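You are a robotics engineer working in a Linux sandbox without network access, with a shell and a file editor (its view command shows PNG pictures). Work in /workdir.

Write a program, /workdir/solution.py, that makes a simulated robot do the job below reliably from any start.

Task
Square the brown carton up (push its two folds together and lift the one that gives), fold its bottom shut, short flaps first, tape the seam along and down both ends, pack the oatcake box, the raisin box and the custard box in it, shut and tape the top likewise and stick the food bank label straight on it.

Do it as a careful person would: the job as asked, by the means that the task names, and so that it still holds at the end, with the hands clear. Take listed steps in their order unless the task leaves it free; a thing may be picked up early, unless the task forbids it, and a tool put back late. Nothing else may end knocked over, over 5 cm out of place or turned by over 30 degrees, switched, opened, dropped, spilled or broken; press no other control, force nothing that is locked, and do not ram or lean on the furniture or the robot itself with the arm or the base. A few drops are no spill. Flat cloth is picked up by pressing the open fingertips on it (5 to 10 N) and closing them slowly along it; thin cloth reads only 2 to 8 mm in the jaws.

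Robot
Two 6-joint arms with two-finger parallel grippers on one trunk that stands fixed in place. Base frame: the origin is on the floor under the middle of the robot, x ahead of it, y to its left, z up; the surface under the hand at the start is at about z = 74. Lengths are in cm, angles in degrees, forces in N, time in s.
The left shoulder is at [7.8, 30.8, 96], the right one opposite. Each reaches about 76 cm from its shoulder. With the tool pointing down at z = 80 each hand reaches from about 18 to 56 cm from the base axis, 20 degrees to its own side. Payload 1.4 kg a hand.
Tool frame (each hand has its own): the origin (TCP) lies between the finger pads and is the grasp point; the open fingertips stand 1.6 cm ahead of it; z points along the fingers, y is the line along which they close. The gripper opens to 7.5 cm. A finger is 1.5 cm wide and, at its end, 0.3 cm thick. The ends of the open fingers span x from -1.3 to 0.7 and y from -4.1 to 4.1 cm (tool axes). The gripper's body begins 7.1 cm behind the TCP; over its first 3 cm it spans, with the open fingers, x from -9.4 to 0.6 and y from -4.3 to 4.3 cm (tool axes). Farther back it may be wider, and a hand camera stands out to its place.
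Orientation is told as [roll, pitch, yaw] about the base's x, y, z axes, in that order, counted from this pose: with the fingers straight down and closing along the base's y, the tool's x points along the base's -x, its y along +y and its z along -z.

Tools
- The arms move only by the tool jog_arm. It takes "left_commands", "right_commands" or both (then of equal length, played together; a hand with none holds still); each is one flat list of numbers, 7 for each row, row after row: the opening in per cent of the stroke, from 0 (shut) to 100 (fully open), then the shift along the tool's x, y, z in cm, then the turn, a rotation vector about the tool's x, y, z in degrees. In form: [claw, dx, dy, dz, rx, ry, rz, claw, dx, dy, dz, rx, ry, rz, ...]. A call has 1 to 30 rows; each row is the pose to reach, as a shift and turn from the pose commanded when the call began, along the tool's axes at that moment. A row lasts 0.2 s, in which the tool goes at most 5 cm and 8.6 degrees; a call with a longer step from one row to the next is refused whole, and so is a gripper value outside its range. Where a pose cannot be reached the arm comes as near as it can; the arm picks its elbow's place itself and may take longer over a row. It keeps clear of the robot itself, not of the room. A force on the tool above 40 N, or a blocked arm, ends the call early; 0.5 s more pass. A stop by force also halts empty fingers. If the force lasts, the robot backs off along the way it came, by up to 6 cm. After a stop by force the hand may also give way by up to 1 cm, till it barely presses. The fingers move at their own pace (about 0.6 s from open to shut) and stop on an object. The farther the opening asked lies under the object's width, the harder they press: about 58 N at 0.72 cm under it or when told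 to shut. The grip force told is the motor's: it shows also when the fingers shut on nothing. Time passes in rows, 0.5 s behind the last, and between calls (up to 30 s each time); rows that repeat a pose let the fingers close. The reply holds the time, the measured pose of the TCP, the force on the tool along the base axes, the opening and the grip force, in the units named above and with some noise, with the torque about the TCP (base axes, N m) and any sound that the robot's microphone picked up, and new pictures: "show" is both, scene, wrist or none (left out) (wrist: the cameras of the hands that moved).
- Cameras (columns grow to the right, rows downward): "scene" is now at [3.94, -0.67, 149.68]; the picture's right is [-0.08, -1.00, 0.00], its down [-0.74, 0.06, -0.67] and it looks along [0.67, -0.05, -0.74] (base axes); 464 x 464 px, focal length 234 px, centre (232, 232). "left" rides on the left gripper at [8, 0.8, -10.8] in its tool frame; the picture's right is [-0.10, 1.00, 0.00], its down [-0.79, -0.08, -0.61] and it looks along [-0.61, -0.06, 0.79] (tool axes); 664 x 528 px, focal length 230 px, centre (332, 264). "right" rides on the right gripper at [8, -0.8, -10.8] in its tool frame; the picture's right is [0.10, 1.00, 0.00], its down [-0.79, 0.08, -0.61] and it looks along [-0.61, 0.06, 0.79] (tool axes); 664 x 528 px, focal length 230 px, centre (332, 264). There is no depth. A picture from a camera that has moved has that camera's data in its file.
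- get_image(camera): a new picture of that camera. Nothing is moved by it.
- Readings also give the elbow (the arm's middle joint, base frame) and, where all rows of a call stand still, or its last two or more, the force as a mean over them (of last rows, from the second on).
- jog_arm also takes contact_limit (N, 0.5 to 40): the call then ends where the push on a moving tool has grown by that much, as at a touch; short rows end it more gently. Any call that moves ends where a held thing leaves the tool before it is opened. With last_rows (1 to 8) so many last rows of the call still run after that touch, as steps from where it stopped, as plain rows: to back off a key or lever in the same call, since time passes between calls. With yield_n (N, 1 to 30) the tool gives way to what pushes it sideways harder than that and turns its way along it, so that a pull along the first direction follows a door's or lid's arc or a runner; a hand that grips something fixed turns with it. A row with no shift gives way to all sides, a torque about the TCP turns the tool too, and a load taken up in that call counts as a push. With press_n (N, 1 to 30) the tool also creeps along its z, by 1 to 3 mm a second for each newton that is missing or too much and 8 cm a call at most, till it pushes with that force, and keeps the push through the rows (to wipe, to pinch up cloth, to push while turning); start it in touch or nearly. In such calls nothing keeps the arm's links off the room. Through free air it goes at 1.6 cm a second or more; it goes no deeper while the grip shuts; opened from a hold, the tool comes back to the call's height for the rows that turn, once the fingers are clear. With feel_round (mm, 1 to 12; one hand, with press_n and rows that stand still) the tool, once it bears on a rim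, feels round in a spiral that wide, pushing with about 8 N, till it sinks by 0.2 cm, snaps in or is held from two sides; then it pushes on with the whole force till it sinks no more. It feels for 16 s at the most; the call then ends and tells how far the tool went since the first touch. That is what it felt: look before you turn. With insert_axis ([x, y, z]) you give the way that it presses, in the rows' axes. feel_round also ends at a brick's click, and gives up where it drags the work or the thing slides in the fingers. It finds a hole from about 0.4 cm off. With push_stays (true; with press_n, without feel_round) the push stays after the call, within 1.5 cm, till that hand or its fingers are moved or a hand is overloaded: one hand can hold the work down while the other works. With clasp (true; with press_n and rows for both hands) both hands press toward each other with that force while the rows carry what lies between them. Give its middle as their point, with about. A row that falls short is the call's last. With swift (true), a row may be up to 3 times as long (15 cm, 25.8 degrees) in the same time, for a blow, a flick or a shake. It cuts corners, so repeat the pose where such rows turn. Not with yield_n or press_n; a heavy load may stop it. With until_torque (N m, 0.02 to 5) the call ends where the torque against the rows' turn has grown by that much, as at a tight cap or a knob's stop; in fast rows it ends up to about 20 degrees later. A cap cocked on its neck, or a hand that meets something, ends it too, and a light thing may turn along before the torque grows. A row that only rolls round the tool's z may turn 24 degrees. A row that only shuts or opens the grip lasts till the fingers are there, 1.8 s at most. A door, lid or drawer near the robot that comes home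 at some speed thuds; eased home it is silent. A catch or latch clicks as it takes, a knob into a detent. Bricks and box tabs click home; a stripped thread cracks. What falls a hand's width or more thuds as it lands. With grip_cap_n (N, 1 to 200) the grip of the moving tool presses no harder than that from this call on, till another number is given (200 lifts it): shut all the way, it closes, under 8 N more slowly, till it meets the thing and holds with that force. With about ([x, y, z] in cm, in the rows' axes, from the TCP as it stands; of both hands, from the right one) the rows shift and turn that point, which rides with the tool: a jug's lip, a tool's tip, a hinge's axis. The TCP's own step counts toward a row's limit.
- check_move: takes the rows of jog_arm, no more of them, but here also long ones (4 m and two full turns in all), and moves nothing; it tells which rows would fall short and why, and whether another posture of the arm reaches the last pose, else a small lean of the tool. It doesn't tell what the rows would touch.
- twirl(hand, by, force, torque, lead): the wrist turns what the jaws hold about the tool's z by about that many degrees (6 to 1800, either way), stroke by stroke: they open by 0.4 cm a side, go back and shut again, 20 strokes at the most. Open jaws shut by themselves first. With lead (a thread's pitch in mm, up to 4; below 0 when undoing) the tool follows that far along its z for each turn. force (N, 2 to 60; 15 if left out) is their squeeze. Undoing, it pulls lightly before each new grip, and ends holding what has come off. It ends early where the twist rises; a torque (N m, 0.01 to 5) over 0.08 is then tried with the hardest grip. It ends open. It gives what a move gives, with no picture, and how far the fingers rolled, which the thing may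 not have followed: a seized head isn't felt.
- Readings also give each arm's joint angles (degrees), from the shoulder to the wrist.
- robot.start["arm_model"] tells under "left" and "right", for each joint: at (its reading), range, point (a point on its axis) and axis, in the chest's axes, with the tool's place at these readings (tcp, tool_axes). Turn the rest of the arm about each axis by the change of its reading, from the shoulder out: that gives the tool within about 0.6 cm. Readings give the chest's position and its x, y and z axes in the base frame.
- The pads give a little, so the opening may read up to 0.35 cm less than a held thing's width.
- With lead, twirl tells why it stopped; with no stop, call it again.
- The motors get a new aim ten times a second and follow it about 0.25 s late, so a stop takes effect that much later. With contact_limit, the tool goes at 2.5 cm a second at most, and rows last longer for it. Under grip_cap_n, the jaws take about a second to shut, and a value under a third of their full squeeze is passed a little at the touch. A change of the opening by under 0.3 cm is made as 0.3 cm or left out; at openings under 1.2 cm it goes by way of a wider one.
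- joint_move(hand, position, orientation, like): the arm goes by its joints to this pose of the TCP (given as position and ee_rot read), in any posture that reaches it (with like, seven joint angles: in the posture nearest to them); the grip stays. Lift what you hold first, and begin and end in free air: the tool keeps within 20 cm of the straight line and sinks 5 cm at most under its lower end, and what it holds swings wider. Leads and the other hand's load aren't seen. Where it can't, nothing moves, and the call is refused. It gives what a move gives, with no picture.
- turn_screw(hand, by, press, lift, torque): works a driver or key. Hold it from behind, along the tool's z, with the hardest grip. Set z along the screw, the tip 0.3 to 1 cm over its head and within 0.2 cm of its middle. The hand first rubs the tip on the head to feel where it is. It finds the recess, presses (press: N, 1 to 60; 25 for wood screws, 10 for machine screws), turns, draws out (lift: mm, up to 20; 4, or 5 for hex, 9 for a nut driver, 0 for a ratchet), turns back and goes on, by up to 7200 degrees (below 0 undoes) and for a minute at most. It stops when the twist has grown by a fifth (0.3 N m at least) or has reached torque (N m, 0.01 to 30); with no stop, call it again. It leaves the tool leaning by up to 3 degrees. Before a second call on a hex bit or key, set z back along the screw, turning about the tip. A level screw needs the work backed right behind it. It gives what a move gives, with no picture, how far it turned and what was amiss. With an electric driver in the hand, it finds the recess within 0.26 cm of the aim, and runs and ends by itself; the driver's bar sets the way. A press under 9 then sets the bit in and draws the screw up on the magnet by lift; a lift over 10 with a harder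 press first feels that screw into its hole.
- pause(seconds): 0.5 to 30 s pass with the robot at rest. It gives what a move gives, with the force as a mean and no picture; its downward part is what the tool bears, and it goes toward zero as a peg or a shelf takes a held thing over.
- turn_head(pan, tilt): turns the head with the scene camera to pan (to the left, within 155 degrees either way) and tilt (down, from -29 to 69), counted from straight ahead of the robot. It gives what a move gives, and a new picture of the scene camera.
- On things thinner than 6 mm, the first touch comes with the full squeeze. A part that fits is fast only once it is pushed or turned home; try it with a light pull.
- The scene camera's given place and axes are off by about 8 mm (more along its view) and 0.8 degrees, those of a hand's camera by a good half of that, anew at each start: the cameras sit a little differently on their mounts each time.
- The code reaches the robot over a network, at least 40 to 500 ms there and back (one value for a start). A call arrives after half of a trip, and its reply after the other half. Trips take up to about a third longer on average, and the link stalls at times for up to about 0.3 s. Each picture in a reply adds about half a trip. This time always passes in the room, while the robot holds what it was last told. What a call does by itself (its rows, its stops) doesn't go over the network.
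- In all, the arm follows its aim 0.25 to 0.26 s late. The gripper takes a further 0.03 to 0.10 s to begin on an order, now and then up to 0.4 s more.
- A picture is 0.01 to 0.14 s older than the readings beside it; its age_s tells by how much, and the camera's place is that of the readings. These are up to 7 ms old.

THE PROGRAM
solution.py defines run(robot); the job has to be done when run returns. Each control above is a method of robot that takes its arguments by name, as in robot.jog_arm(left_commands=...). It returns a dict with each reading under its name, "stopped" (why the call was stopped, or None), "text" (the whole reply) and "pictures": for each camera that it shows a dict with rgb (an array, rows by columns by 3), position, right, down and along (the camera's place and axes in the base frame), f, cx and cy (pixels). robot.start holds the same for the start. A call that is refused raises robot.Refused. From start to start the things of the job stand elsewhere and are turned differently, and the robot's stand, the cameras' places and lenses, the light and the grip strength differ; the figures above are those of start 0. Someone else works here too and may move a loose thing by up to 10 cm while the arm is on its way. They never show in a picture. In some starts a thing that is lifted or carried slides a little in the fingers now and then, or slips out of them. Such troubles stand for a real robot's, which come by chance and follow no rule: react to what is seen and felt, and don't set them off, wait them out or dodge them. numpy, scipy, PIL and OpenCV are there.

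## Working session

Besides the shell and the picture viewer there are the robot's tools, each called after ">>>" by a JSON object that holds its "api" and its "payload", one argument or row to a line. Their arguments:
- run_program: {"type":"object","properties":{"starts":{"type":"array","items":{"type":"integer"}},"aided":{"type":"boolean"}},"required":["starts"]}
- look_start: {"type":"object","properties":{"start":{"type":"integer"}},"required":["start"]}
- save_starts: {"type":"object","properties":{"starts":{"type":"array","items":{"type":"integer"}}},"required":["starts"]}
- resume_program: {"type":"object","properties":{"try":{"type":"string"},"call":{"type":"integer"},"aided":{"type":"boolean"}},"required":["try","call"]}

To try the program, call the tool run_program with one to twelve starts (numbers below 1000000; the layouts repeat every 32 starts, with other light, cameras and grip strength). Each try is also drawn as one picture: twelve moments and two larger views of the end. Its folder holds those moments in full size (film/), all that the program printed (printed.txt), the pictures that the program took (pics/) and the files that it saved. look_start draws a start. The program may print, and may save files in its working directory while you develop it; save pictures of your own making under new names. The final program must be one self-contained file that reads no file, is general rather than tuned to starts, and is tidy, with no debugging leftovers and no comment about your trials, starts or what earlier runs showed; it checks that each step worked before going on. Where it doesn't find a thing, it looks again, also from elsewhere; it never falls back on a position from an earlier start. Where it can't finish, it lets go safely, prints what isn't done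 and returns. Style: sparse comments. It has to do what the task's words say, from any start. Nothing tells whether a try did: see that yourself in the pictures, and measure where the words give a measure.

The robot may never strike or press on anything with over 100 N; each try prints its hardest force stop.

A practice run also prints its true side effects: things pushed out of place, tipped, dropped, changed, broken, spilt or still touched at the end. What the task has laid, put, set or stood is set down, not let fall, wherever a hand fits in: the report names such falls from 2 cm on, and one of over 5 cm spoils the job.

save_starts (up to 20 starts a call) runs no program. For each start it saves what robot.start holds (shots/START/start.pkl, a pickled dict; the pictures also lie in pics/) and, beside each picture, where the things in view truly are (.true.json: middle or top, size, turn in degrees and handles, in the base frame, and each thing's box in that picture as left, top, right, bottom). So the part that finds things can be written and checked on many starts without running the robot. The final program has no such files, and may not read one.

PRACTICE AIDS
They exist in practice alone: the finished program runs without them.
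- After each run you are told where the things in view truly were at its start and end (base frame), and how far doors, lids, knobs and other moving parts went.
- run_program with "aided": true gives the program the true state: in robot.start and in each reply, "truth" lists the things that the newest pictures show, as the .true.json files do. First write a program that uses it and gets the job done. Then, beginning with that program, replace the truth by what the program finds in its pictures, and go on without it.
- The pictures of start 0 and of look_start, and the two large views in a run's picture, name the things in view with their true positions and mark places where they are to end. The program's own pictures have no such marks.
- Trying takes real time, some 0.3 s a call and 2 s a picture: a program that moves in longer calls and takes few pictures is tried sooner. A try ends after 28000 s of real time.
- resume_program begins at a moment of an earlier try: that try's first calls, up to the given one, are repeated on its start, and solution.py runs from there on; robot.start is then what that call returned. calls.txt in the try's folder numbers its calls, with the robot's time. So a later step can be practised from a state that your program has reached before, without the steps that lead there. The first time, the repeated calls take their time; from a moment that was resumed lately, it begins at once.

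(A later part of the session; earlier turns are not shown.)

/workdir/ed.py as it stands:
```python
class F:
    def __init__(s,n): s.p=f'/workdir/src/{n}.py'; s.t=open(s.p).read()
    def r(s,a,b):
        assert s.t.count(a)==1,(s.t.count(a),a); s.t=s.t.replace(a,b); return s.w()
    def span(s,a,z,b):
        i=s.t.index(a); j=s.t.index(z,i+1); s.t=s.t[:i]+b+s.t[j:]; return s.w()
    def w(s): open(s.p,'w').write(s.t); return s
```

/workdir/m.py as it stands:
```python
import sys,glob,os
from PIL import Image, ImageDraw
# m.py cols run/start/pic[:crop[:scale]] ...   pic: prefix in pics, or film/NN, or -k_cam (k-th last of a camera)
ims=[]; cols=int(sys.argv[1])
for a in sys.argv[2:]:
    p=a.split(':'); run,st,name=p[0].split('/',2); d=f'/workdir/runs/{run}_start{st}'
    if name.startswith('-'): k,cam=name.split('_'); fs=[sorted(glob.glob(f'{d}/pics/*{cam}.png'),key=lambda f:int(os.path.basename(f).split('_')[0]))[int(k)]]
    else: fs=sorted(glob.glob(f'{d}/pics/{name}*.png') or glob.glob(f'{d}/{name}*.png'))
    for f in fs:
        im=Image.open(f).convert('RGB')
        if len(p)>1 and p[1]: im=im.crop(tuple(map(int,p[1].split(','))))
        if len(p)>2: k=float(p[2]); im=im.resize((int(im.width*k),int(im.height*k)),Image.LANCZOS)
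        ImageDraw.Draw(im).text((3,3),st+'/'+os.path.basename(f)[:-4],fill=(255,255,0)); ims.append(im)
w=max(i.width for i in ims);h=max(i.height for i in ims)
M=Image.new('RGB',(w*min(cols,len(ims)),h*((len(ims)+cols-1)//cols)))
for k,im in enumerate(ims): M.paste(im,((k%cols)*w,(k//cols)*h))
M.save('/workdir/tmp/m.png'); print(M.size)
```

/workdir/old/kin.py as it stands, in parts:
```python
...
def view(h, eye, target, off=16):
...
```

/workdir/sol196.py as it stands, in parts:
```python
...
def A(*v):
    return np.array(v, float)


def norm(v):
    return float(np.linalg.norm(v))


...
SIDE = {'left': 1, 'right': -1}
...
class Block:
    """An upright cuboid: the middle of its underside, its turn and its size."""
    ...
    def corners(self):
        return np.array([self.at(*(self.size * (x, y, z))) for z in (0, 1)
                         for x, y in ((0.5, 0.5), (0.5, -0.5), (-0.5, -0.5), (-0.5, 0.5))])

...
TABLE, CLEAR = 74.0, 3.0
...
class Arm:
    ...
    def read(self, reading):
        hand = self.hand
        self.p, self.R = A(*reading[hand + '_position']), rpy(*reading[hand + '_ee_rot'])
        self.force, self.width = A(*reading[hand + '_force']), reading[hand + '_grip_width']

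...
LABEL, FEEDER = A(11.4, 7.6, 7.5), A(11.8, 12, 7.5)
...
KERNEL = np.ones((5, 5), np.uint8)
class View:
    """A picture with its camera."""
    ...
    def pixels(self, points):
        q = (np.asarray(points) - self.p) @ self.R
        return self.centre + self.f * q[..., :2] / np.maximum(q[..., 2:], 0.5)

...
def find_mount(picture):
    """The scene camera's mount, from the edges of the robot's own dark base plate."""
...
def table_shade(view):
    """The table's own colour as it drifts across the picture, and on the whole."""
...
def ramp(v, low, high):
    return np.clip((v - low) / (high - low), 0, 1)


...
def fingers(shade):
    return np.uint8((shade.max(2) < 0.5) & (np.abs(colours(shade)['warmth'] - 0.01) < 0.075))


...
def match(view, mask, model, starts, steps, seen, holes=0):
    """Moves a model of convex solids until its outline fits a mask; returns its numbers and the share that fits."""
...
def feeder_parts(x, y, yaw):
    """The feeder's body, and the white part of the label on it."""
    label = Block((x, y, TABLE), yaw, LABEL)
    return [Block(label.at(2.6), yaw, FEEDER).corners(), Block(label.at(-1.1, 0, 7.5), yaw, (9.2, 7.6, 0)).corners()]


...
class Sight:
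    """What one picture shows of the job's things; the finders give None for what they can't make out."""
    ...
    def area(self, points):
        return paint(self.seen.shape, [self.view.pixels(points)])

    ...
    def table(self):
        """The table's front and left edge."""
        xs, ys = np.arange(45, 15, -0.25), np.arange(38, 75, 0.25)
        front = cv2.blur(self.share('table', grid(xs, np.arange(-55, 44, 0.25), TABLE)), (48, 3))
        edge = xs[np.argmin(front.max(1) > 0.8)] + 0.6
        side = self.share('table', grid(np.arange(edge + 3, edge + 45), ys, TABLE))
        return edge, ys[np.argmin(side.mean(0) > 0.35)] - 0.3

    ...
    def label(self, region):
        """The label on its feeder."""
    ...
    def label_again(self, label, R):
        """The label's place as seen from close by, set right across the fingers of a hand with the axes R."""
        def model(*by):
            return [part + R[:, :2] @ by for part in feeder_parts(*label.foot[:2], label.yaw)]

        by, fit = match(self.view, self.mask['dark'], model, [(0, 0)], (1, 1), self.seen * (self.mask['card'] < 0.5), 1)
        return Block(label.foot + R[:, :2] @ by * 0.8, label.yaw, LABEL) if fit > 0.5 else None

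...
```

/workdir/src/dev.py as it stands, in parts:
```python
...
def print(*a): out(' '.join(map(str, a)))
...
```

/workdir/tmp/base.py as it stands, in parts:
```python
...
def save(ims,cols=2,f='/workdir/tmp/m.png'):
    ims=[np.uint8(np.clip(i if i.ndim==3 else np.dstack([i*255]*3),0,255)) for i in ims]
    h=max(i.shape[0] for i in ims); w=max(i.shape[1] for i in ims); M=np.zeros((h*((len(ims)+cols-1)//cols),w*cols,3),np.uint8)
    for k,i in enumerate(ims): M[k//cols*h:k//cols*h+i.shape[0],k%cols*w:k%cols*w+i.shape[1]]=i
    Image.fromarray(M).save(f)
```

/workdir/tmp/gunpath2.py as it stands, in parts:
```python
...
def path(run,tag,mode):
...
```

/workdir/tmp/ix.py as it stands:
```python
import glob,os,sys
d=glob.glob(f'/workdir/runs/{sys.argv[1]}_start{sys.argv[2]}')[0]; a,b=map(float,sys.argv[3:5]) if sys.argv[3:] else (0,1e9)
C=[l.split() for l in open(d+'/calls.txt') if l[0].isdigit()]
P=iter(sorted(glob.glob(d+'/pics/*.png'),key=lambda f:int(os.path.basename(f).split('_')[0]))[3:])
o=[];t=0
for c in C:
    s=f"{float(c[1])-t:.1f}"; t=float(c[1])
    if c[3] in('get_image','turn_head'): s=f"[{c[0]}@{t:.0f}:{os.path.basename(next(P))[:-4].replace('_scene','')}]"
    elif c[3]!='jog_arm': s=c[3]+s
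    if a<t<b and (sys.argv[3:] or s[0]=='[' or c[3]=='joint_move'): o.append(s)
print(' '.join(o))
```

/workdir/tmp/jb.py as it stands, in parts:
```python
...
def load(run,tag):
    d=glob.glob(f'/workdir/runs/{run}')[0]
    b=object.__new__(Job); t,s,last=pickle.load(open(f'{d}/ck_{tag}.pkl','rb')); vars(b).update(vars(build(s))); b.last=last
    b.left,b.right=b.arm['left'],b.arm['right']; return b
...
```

View /workdir/tmp/m.png

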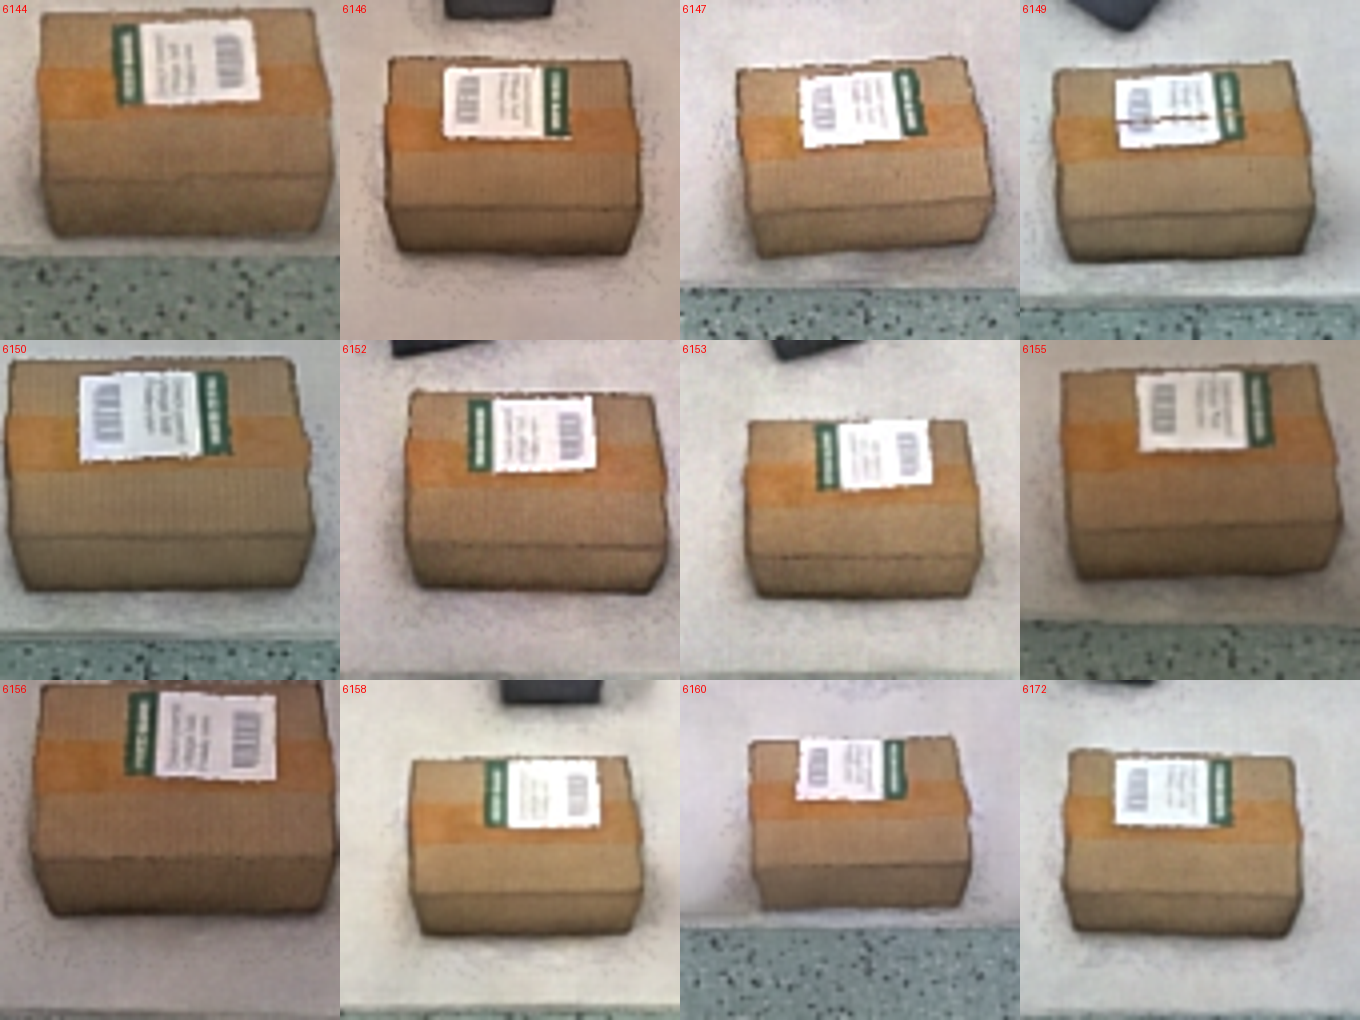

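```bash
cd /workdir && grep -n "def pin(" -A95 src/job.py | cut -d- -f2- ; python3 m.py 5 196/6147/{097,109,112,117,122,134,145,148,153,157}:120,70,350,250:1.35
```

```text
368:    def pin(self, flat):
        """Gets the left fingertip onto the lower layer; returns the table's height as the right one reads it."""
        def aim(x, z, press=0):
            return feel.but(flat.W @ A(x + 1.6, 0, z), f=-Z * press)

        (feel, hold), over = pin_aims(flat), raise_aim(flat, 0, 0, 2.5)
        self.travel(aim(-1.6, 5), over.but(Z * 8))
        self.confirm_carton()
        self.go(aim(-1.6, 1.4), over.but(Z * 1.6), step=1.5)
        self.go(aim(-1.6, -0.8), over.but(-Z * 0.6), step=0.5)
        z, floor = (self.arm[h].point()[2] - TABLE for h in HANDS)
        self.go(aim(-1.6, z, 11))
        bare = self.left.point()[2]
        # After a miss the tip comes in lower, keeps going ahead as it presses, and settles for less.
        x, up, ahead, strict = (0.7, 0.35, 1, 0.3) if self.missed.count('fold') % 2 else (1, 0.45, 0, 1)
        for least in A(0.2, 0.12, 0.12, 0.12, 0.12) * strict:
            self.left.way_out = [aim(x, z + 0.7), aim(x - 2.5, z + 2), aim(x - 2.5, 7)]
            self.go([aim(x - 2.6, z + up + 0.4), aim(x - 1.8, z + up), aim(x, z + up)], step=0.5)
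            height = self.left.point()[2] - TABLE - z
            self.go(aim(x + ahead, z + 0.35, 11))
            thickness = self.left.point()[2] - bare
            note(self, 'pin', height, thickness)
            if least < thickness < 0.55:
                hold = hold.but(p=aim(x + ahead / 2, z + 0.35).p)
                self.go(hold, turn=3)
                self.left.way_out = [hold.but(flat.W @ A(*by), f=Z * 0) for by in ((0, 0, 0.4), (-2, 0, 1.7), (-3, 0, 7))]
                note(self, 'pinned', hold.f)
                return floor
            self.go([aim(x, z + 2), aim(x - 2.6, z + 2)], step=1)
            if thickness < 0.55:
                x, up = x + 0.8, up + (0.7 - height) * (thickness < 0.12)
            else:
                up -= max(height - 0.85, 0.2)
        self.missed.append('fold')
        raise Trouble('found no hold on the lower layer')

    def see_fold(self, flat):
        """Like find_fold, with the hands staying on the carton."""
        guesses = flat, Block(flat.at(0, 7.6), flat.yaw, TUBE)
        carton, self.form = self.likeliest(self.look(), (FLAT_FORM, TUBE_FORM), guesses) or (None, self.form)
        if carton is None:
            raise Trouble('lost sight of the carton')
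        self.things['carton'] = carton
        note(self, 'carton')
        return unfolded(carton, self.form)

    def square_up(self):
        flat, angle = self.lay_out()
        if angle > 74:
            return
        floor = self.pin(flat)
        flat, angle = self.see_fold(flat)
        self.go(right=[raise_aim(flat, floor + 0.25, max(angle - 20, 0), out) for out in (2, -2.4)], step=0.6)
        touch = (self.right.aim.p - self.right.point()) @ flat.W @ Y - 2 if angle < 5 else 0
        note(self, 'under', touch)
        self.go(right=[raise_aim(flat, floor, max(a, angle - 20), touch * (1 - a / 90), 6 if a < 5 else 4.5)
                       for a in (0, 3, 10, 20, 30, 45, 60)], step=1.2)
        note(self, 'raised')
        if self.see_fold(flat)[1] < 40:
            self.missed.append('fold')
            raise Trouble('the fold did not come up')
        bend = 139
        for _ in range(2):
            self.go(right=[raise_aim(flat, floor, a, 0, 4) for a in np.linspace(75, bend, 6)], step=1.2)
            note(self, 'bent', bend)
            self.wait(8)
            self.go(right=[raise_aim(flat, floor, a, 1) for a in (bend - 10, 112, 100)] + [raise_aim(flat, floor, 88, 5)], step=1.5)
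            angle = self.see_fold(flat)[1]
            if not 55 < angle < 88:
                break
            bend = min(bend + (91 - angle) * 1.5, 152)
        self.go(right=self.right.aim.but((0, -3, 3)))
        self.leave('left')
        if self.find_fold()[1] < 70:  # stiff card stays a little askew till the short flaps hold it
            raise Trouble('the carton does not stay open')

    def tip_up(self, lying, spot):
        """Takes the lying carton by its upper near flap, draws it upright and carries it to the spot."""
        near = Block(lying.at(spot.foot[0] - lying.at(lying.size[0] / 2 + WIDE)[0]), lying.yaw, lying.size)
        goal = Block(spot.at(-lying.size[0] / 2 - WIDE - 1, np.clip(near.foot[1] - spot.foot[1], 0, 5) * self.limp), spot.yaw, lying.size)
        way = [upend_aim(lying, 0, 50, -3, grip=100).but((0, -3, 2)), upend_aim(lying, 0, 45, -2.5, 0, 100), upend_aim(lying, 0, up=0, grip=100)]
        self.travel(right=way[0])
        self.confirm_carton()
        self.right.way_out, self.right.loose = way[::-1], True
        self.go(right=way[1:], step=2)
        self.go(right=[upend_aim(lying, 0, up=0, grip=45), upend_aim(lying, 10, grip=32), upend_aim(lying, 20, grip=20)], step=1.5)
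        self.go(right=upend_aim(lying, 20), hold=4, grip_cap_n=20)
        note(self, 'pinched', self.right.width)
        if not 0.1 < self.right.width < 1:
            raise Trouble('missed the flap')
        self.right.way_out, self.right.loose = [upend_aim(near, 70, 55, -4, grip=100)], False
        self.go(right=[upend_aim(blend(lying, near, min((a - 20) / 40, 1)), a, up=a / 55) for a in range(27, 91, 9)], step=2, turn=3)
        note(self, 'stood')
        self.right.way_out = []
        start, end = (upend_aim(place, 90, up=2.6) for place in (near, goal))
        self.go(right=[start, end.but(Y * np.clip(end.p[1] - start.p[1], -2, 2)), end], step=1.2, turn=3)
(1550, 486)
```

View /workdir/tmp/m.png

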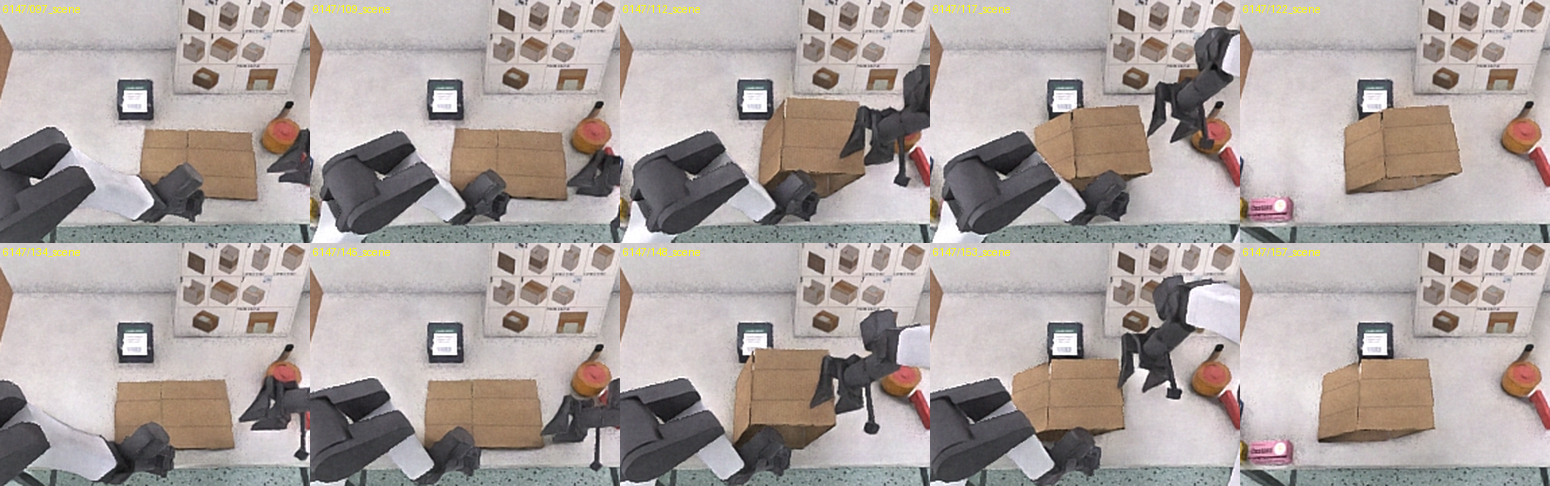

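```bash
cd /workdir && grep -l "square_up:" runs/1[6-9]*/printed.txt | while read f; do echo $f $(grep -h square_up: $f | cut -c12-30 | tr '\n' '|'); done | cut -c6- | sed 's/.printed.txt//'; ls -d runs/1[6-9]* | wc -l; python3 mk.py until=square tries=4 loud=pin,pinned,bent,raised,under
```

```text
167_start1046 found no hold on th|
167_start2066 an arm was stopped|
169_start3101 an arm was stopped|
173_start3086 the fold did not co|
180_start3107 the carton does not|
184_start4099 the carton does not|
185_start4116 the carton does not|
185_start4118 found no hold on th|found no hold on th|found no hold on th|found no hold on th|found no hold on th|found no hold on th|found no hold on th|
186_start4118 found no hold on th|the fold did not co|
190_start4118 found no hold on th|
192_start5142 found no hold on th|
193_start22 found no hold on th|
196_start6147 found no hold on th|the carton does not|the carton does not|the carton does not|
148
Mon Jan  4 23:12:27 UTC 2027
undefined: set()
```

>>> {"api": "run_program", "payload": {
  "starts": [6147],
  "aided": true
}}

```text
start 6147: the program ran to its end; ended at 190 s after 98 calls; force stops 0; side effects: none; picture: runs/197_start6147/film.png
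truly, at the start (base frame, cm): brown carton middle [47.0, -7.5, 74.2], turned -90.0 degrees; oatcake box middle [34.4, 17.0, 76.0], turned 64.0 degrees; brown carton inside top [42.5, -7.5, 81.8], turned -90.0 degrees; raisin box middle [47.7, 17.2, 75.8], turned 85.0 degrees; custard box middle [58.7, 15.9, 76.1], turned -134.0 degrees; food bank label middle [69.0, 5.0, 81.5], turned -90.0 degrees; brown carton front bottom flap middle [38.1, -7.5, 74.2], turned to 0.0 degrees (shut 90.0, open 0.0); brown carton left bottom flap middle [38.5, -4.0, 74.8], turned to 0.0 degrees (shut 90.0, open 0.0); brown carton back bottom flap middle [38.1, -22.5, 75.1], turned to 0.0 degrees (shut 90.0, open 0.0); brown carton left wall middle [47.0, -4.0, 74.8], turned to 2.0 degrees (shut 90.0, open 0.0); brown carton back wall middle [47.0, -22.5, 75.1], turned to 178.0 degrees (shut 90.0, open 0.0); brown carton left top flap middle [55.5, -4.0, 74.8], turned to 0.0 degrees (shut 90.0, open 0.0); brown carton front top flap middle [55.9, -7.5, 74.2], turned to 0.0 degrees (shut 90.0, open 0.0); brown carton back top flap middle [55.9, -22.5, 75.1], turned to 0.0 degrees (shut 90.0, open 0.0)
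truly, at the end (base frame, cm): brown carton middle [48.7, -7.6, 74.2], turned -90.0 degrees; custard box middle [31.7, 32.2, 76.1], turned -87.0 degrees; food bank label middle [69.0, 5.0, 81.5], turned -90.0 degrees; brown carton right bottom flap middle [40.1, -18.5, 81.9], turned to 1.4 degrees (shut 90.0, open 0.0)
truly, parts that move: brown carton front bottom flap turns from 90 (shut) to 0 (open) degrees: 0 at the start, -2.1 to 0 on the way, -0 at the end; brown carton left bottom flap turns from 90 (shut) to 0 (open) degrees: 0 at the start, 0 to 0.5 on the way, 0.4 at the end; brown carton back bottom flap turns from 90 (shut) to 0 (open) degrees: 0 at the start, 0 to 0 on the way, -0 at the end; brown carton left wall turns from 90 (shut) to 0 (open) degrees: 2 at the start, 2 to 135 on the way, 91.3 at the end; brown carton back wall turns from 90 (shut) to 0 (open) degrees: 178 at the start, 45 to 178 on the way, 88.7 at the end; brown carton left top flap turns from 90 (shut) to 0 (open) degrees: 0 at the start, 0 to 0 on the way, 0 at the end; brown carton front top flap turns from 90 (shut) to 0 (open) degrees: 0 at the start, 0 to 1.2 on the way, 1.2 at the end; brown carton back top flap turns from 90 (shut) to 0 (open) degrees: 0 at the start, 0 to 0 on the way, 0 at the end
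[pin t88] 0.59 -0.02 Le[-0.5 0.5 -0.5] Re[0.2 -0.  1.1] lw=2
[pin t94] 0.87 0.81 Le[-0.2 0.  0.3] Re[0.2 -0.  1.1] lw=2
[pin t100] 0.47 0.02 Le[-0.6 0.4 -0.5] Re[0.2 -0.  1.1] lw=2
[pin t106] 0.84 0.77 Le[-0.3 -0.1 0.2] Re[0.2 -0.  1.1] lw=2
[pin t112] 0.48 0.06 Le[-0.5 0.3 -0.5] Re[0.2 -0.  1.1] lw=2
square_up: found no hold on the lower layer
[pin t140] 0.56 -0.03 Le[-1.4 0.5 -0.6] Re[0. 0. 1.] lw=2
[pin t147] 0.66 0.12 Le[-1.4 0.5 -0.4] Re[0. 0. 1.] lw=2
[pinned t148] [3. -0. -19.] Le[-1.  0.8 -0.7] Re[0. 0. 1.] lw=2
[under t151] -0.83 Le[-1.  0.8 -0.7] Re[0.1 -1.2 -0.3] lw=3
[raised t156] Le[-0.9 0.7 -0.7] Re[-1.7 1.2 -0.3] fbf=-2 lw=63
[bent t161] 139 Le[-0.8 0.7 -0.7] Re[-0.3 0.3 0.8] lw=135
END square 186.3
```

```bash
cd /workdir && grep -n "missed\b" src/job.py | grep self.missed; python3 - <<'E'
from ed import F
j=F('job')
j.r("""        x, up, ahead, strict = (0.7, 0.35, 1, 0.3) if self.missed.count('fold') % 2 else (1, 0.45, 0, 1)
""","""        x, up, ahead, strict = (0.7, 0.35, 1, 0.3) if self.missed.count('fold') % 2 else (1, 0.45, 0, 1)
        too_high = np.inf
""")
j.r("""                x, up = x + 0.8, up + (0.7 - height) * (thickness < 0.12)
            else:
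                up -= max(height - 0.85, 0.2)
""","""                x, up = x + 0.8, min(up + (0.7 - height) * (thickness < 0.12), (up + too_high) / 2)
            else:
                up, too_high = up - max(height - 0.85, 0.2), up
""")
j.r("""till the short flaps hold it
""","""till the short flaps hold it
            self.missed = [miss for miss in self.missed if miss != 'fold']
""")
E
sed -n '/def take_label/,/def smooth_label/p' src/job.py; python3 tmp/ix.py 196 6156 1290 1412 | grep -o '\[[^]]*\]' | tr '\n' ' '
```

```text
8:        self.packed, self.missed, self.put_down = [], [], None
221:                rated.append((np.abs(grasp) @ (3, 0.5, 2, 0) - room * 25 + self.missed.count((name, grasp)) * 15, room, grasp))
231:        self.missed.append((name, grasp))
239:        del self.things[name], self.missed[-1]
382:        x, up, ahead, strict = (0.7, 0.35, 1, 0.3) if self.missed.count('fold') % 2 else (1, 0.45, 0, 1)
401:        self.missed.append('fold')
427:            self.missed.append('fold')
1037:        label = Block(label.foot + self.arm[hand].R[:, 2] * 0.8 * (self.missed.count('label') % 3), label.yaw, LABEL)  # deeper after a miss
1064:            self.missed.append('label')
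    def take_label(self):
        """Pinches the end that overhangs the feeder and peels the label off; returns the hand and its tilt."""
        def rating(hand, tilt):
            way = [label_aim(label, hand, *at, 50, tilt) for at in ((-3, 2), (1.4, -0.7), (2.3, 0.7), (-2, 12))]
            return min(self.slack(hand, way, 'feeder'), 2.5) - tilt / 50

        self.find_label(True)
        label = self.label
        hand, tilt = max(product(HANDS, (48, 55, 62, 68)), key=lambda way: rating(*way) - (way[1] < 55))
        self.travel(**{hand: label_aim(label, hand, -3, 2, 50, tilt)})
        label = self.unmoved('label', label, self.peer(hand).label_again(label, self.arm[hand].R), 2.5)
        label = Block(label.foot + self.arm[hand].R[:, 2] * 0.8 * (self.missed.count('label') % 3), label.yaw, LABEL)  # deeper after a miss
        self.one(hand, label_aim(label, hand, -1.2, 0.9, 50, tilt))
        self.steady(hand)
        self.one(hand, label_aim(label, hand, 1.4, -0.7, 50, tilt), step=1)
        self.arm[hand].loose = True
        self.one(hand, label_aim(label, hand, 1.8, -0.1, 12, tilt), hold=2)
        self.one(hand, label_aim(label, hand, 2.3, 0.7, 0, tilt), hold=5, grip_cap_n=15)
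        note(self, 'pinch', hand, tilt, 'food bank label')
        self.one(hand, [label_aim(label, hand, 1.7, 4, 0, tilt), label_aim(label, hand, -2, 12, 0, tilt)], step=1.5)
        self.arm[hand].held = np.array([[0, 0, 4, 4], [0, 1.5 * SIDE[hand], 8.5, 4]])
        return hand, tilt

    def stick_label(self):
        limit = self.things['feeder'].corners()[:, 0].min() - 21
        carton = self.position(Block((max(min(39, limit), self.edge + 9, 33), -1, TABLE), 0, LABEL))
        hand, tilt = self.holder = self.holder or self.take_label()
        other, s = HANDS[hand == 'left'], SIDE[hand]
        hover = Block(carton.at(-2.5, 5 * s, UPRIGHT + 0.2), carton.yaw, LABEL)
        self.travel(**{hand: stick_aim(hover, hand, tilt, -3, 11)})
        self.steady(hand)
        self.confirm_carton()
        end = Block(hover.at(0, -5.5 * s, 3), hover.yaw, LABEL)
        seen = self.sight.label_end(end, s)
        note(self, 'over', 'food bank label', carton.yaw, seen and seen.foot - end.foot, seen and seen.yaw)
        self.arm[hand].held = self.holder = None
        if seen is None:
            self.arm[hand].loose = False
            self.missed.append('label')
            raise Trouble('the label is not in the hand')
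        aside = (seen.foot - end.at(0.45)) @ carton.W @ X
        skew = 0.6 * wrap(seen.yaw - carton.yaw, 90) + 0.5 * heading((9.7, s * aside))
        place = Block(carton.at(3.35, 0, UPRIGHT + 0.2), carton.yaw - np.clip(skew, -6, 6), LABEL)
        self.one(hand, stick_aim(place, hand, tilt, -3, 10.5))
        self.steady(hand)
        self.one(hand, [stick_aim(place, hand, tilt, -9.7 * (1 - cos(a)), 0.7 + 9.7 * sin(a)) for a in (48, 36, 24, 12, 0)], step=0.8)
        note(self, 'laid', 'food bank label')
        self.travel(**{other: rub_aim(place, other, 0, 4, 5)})
        self.one(other, [rub_aim(place, other, 0, *more) for more in ((3.8, 0), (3.8, 0, 6), (3.8, 1), (0.3, 1.5), (0.3, 0), (0.3, 0, 9))], step=1)
        self.one(hand, stick_aim(place, hand, tilt, 0.3, 1.2, 20), hold=3)
        self.one(hand, [stick_aim(place, hand, tilt, 4.5, 1.2, 20), stick_aim(place, hand, tilt, 12, 6, 20)], step=0.8)
        self.arm[hand].loose = False
        self.one(other, [rub_aim(place, other, 0, 0.3, up) for up in (0, 1.5, 6)], step=1.5)

    def smooth_label(self):
[697@1338:734_right] [699@1343:736] [700@1344:737] [702@1349:739_right] [705@1356:742] [707@1362:744_right] [710@1369:747] [712@1374:749_right] [715@1381:752] [717@1386:754] [726@1404:763] [728@1409:765_right] 
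```

```bash
cd /workdir && cat > tmp/la.py <<'E'
import sys,glob,os,json,importlib,pickle; sys.path.insert(0,'/workdir')
M=importlib.import_module(os.environ.get('SOL','sol196')); globals().update({k:v for k,v in vars(M).items() if k[0]!='_'})
from PIL import Image
np.set_printoptions(precision=1,suppress=True)
def pic(f):
    d=json.load(open(f[:-4]+'.json')); d['rgb']=np.array(Image.open(f).convert('RGB')); return d
ims=[]
for a in sys.argv[1:]:
    run,st,names=a.split('/'); d=f'/workdir/runs/{run}_start{st}'
    Q=sorted(glob.glob(d+'/pics/*.png'),key=lambda f:int(os.path.basename(f).split('_')[0])); P=Q[3:]
    mount=find_mount(pic(P[0]))
    def sight(f):
        v=View(pic(f),mount); return Sight(v,table_shade(v)[0])
    e,s_=sight(P[1]).table(); reg=Block((e+36,s_-50,TABLE),0,(36,100,5)); L0=sight(P[1]).label(reg)
    for n in names.split(','):
        k=next(i for i,f in enumerate(P) if os.path.basename(f).startswith(n+'_')); hand=P[k].split('_')[-1][:-4]
        L=sight(P[k-1]).label(reg); white=table_shade(View(pic(next(f for f in Q[:3] if hand in f))))[1]
        S=Sight(View(pic(P[k])),white); s=SIDE[hand]
        C=np.column_stack([(-.1*s,1,0),(-.79,-.08*s,-.61),(-.61,-.06*s,.79)]); R=S.view.R@np.linalg.inv(C); p=S.view.p-R@A(8,.8*s,-10.8)
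        wedge=S.area([p+R@A(0.7,q*(3.75/2+y),z) for q in (1,-1) for y,z in ((1,2.4),(6,-6),(6,-13))])
        S.seen=1-cv2.dilate(cv2.medianBlur(fingers(S.shade),15),KERNEL)*wedge
        model=lambda *by:[part+R[:,:2]@by for part in feeder_parts(*L.foot[:2],L.yaw)]
        seen=S.seen*(S.mask['card']<0.5)
        by,fit=match(S.view,S.mask['dark'],model,[(0,0)],(1,1),seen,1); N=S.label_again(L,R)
        print(st,n,hand,L0.foot[:2],round(L0.yaw),L.foot[:2],round(L.yaw),by,round(fit,2),N and N.foot-L.foot)
        im=np.uint8(S.view.rgb); mk=np.uint8(np.dstack([S.mask['dark']*seen,S.mask['dark']*seen,1-seen])*200)
        for i in im,mk:
            for part in model(*by): cv2.polylines(i,[cv2.convexHull(S.view.pixels(part).astype(np.int32))],True,(255,0,0),2)
        ims.append(cv2.resize(np.vstack([im,mk]),None,fx=.5,fy=.5,interpolation=cv2.INTER_AREA))
Image.fromarray(np.hstack(ims[:5])).save('/workdir/tmp/m.png')
E
python3 tmp/la.py 196/6156/739,765 196/6158/734,752,785 196/6156/744,749
```

```text
6156 739 right [63.5 -5. ] 1 [63.4 -5. ] 0 [0.8 1.9] 0.34 None
6156 765 right [63.5 -5. ] 1 [63.5 -4.9] 1 [0.6 2.2] 0.56 [1.2 0.5 1.3]
6158 734 left [63.9 -4.7] 3 [63.9 -4.8] 2 [0.3 1.2] 0.65 [-0.4 -0.3 -0.9]
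6158 752 right [63.9 -4.7] 3 [64.  -4.8] 2 [0.  0.2] 0.75 [0.1 0.  0.2]
6158 785 right [63.9 -4.7] 3 [64.  -4.8] 2 [0.2 0.2] 0.56 [0.1 0.2 0.1]
6156 744 right [63.5 -5. ] 1 [63.5 -4.9] 1 [0.8 1.9] 0.43 None
6156 749 right [63.5 -5. ] 1 [63.4 -4.9] 0 [0.7 2.1] 0.46 None
```

View /workdir/tmp/m.png

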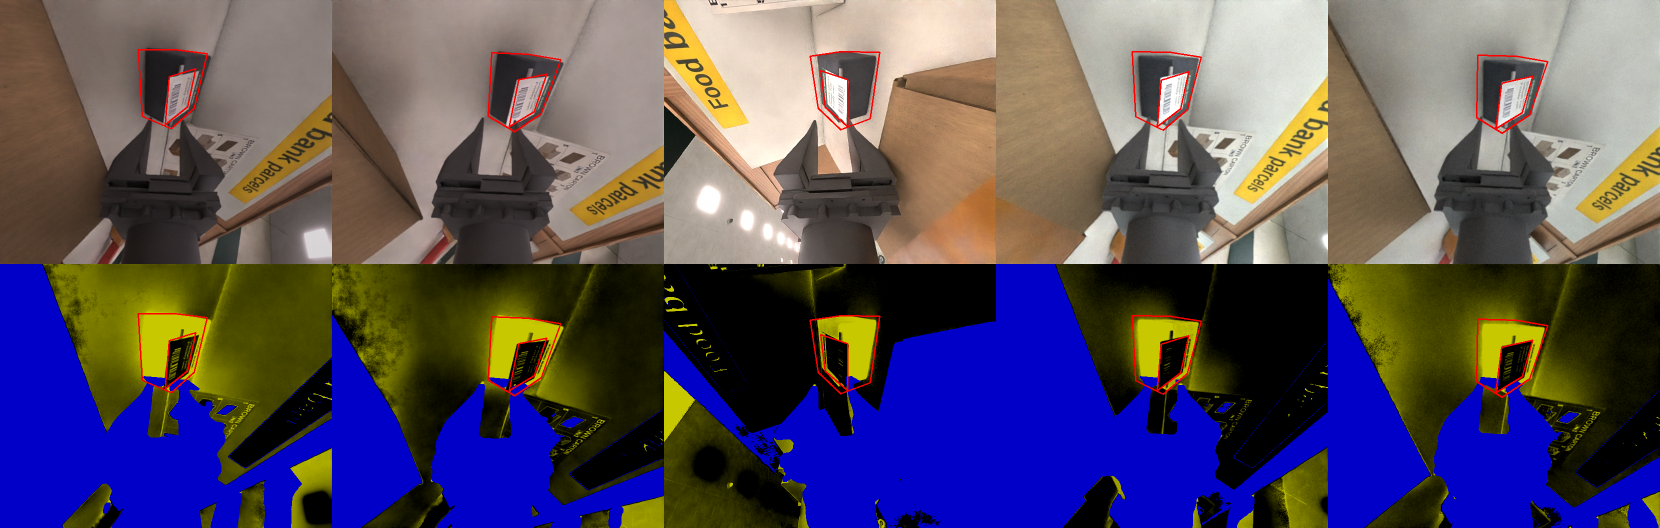

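```bash
cd /workdir && cat > tmp/la2.py <<'E'
import sys,glob,os,json,importlib,pickle; sys.path.insert(0,'/workdir')
from sol196 import *
from PIL import Image
from multiprocessing import Pool
np.set_printoptions(precision=2,suppress=True,linewidth=200)
def pic(f):
    d=json.load(open(f[:-4]+'.json')); d['rgb']=np.array(Image.open(f).convert('RGB')); return d
def one(d):
    cv2.setNumThreads(1); out=[]
    Q=sorted(glob.glob(d+'/pics/*.png'),key=lambda f:int(os.path.basename(f).split('_')[0])); P=Q[3:]
    mount=find_mount(pic(P[0]))
    def sight(f):
        v=View(pic(f),mount); return Sight(v,table_shade(v)[0])
    e,s_=sight(P[1]).table(); reg=Block((e+36,s_-50,TABLE),0,(36,100,5))
    for k in range(len(P)-30,len(P)):
        hand=P[k].split('_')[-1][:-4]
        if hand=='scene' or 'scene' not in P[k-1]: continue
        s=SIDE[hand]; v=View(pic(P[k]))
        C=np.column_stack([(-.1*s,1,0),(-.79,-.08*s,-.61),(-.61,-.06*s,.79)]); R=v.R@np.linalg.inv(C); p=v.p-R@A(8,.8*s,-10.8)
        if not (80<p[2]<86 and abs(p[1])<25 and abs(R[2,1])>0.5): continue
        L=sight(P[k-1]).label(reg)
        if not L or norm((L.foot-p)[:2])>14: continue
        S=Sight(v,table_shade(View(pic(next(f for f in Q[:3] if hand in f))))[1])
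        wedge=S.area([p+R@A(0.7,q*(3.75/2+y),z) for q in (1,-1) for y,z in ((1,2.4),(6,-6),(6,-13))])
        S.seen=1-cv2.dilate(cv2.medianBlur(fingers(S.shade),15),KERNEL)*wedge
        model=lambda *by:[part+R[:,:2]@by for part in feeder_parts(*L.foot[:2],L.yaw)]
        seen=S.seen*(S.mask['card']<0.5)
        by,fit=match(S.view,S.mask['dark'],model,[(0,0)],(1,1),seen,1)
        about=S.area(Block(L.foot,L.yaw,(22,22,9)).corners())*seen
        table=np.percentile(S.mask['light'][about>0],65)
        b2,f2=match(S.view,ramp(S.mask['light']/table,0.95,0.4),model,[(0,0)],(1,1),seen,1)
        out.append([int(d[-4:]),s,table,*by,fit,*(b2-by),f2])
    return out
D=[d for r in sys.argv[1:] for d in glob.glob(f'/workdir/runs/{r}_start*') if 'labelled' in open(d+'/printed.txt').read()]
R=np.array(sum(Pool(2).map(one,D,1),[])); print(len(R)); print(R[np.argsort(R[:,5])[:6]]); print(R[np.argsort(R[:,8])[:3]])
for s in (1,-1): print(R[R[:,1]==s].mean(0)[2:],R[R[:,1]==s].std(0)[2:],np.abs(R[R[:,1]==s]).max(0)[2:])
E
time python3 tmp/la2.py 184 185 189 192 196
```

```text
67
[[6156.     -1.      1.96    0.81    1.94    0.34    0.      0.37    0.77]
 [6156.     -1.      2.13    0.75    1.94    0.43    0.      0.25    0.75]
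 [6156.     -1.      2.24    0.69    2.06    0.46    0.06    0.25    0.74]
 [4110.     -1.      2.32   -0.12    0.38    0.51    0.      0.      0.76]
 [6158.     -1.      2.38    0.19    0.25    0.56   -0.13    0.06    0.73]
 [6156.     -1.      2.45    0.56    2.19    0.56   -0.06    0.12    0.74]]
[[6147.      1.      2.9    -0.25    1.      0.57    0.      0.      0.58]
 [6147.      1.      2.68   -0.12    0.87    0.6    -0.07   -0.06    0.58]
 [4099.      1.      2.71    0.12    0.94    0.66    0.      0.      0.64]]
[ 2.76  0.35 -0.13  0.74 -0.02 -0.01  0.74] [0.21 0.66 1.02 0.07 0.06 0.03 0.07] [3.51 2.19 2.44 0.86 0.19 0.12 0.86]
[ 2.55  0.18  0.16  0.67 -0.04  0.05  0.75] [0.23 0.49 1.05 0.12 0.06 0.1  0.04] [3.16 0.94 2.19 0.83 0.13 0.37 0.82]
real	0m17.816s
user	0m24.466s
sys	0m1.956s
```

```bash
cd /workdir && python3 - <<'E'
from ed import F
F('eyes').r("""        by, fit = match(self.view, self.mask['dark'], model, [(0, 0)], (1, 1), self.seen * (self.mask['card'] < 0.5), 1)
        return Block(label.foot + R[:, :2] @ by * 0.8, label.yaw, LABEL) if fit > 0.5 else None
""","""        seen, light = self.seen * (self.mask['card'] < 0.5), self.mask['light']
        about = self.area(Block(label.foot, label.yaw, (22, 22, 9)).corners()) * seen
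        by, fit = match(self.view, ramp(light / np.percentile(light[about > 0], 65), 0.95, 0.4), model, [(0, 0)], (1, 1), seen, 1)
        return Block(label.foot + R[:, :2] @ by * 0.8, label.yaw, LABEL) if fit > 0.48 else None
""")
F('job').r("self.arm[hand].R), 2.5)","self.arm[hand].R), 3)")
E
python3 mk.py until=square tries=4 loud=pin
```

```text
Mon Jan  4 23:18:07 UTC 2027
undefined: set()
```

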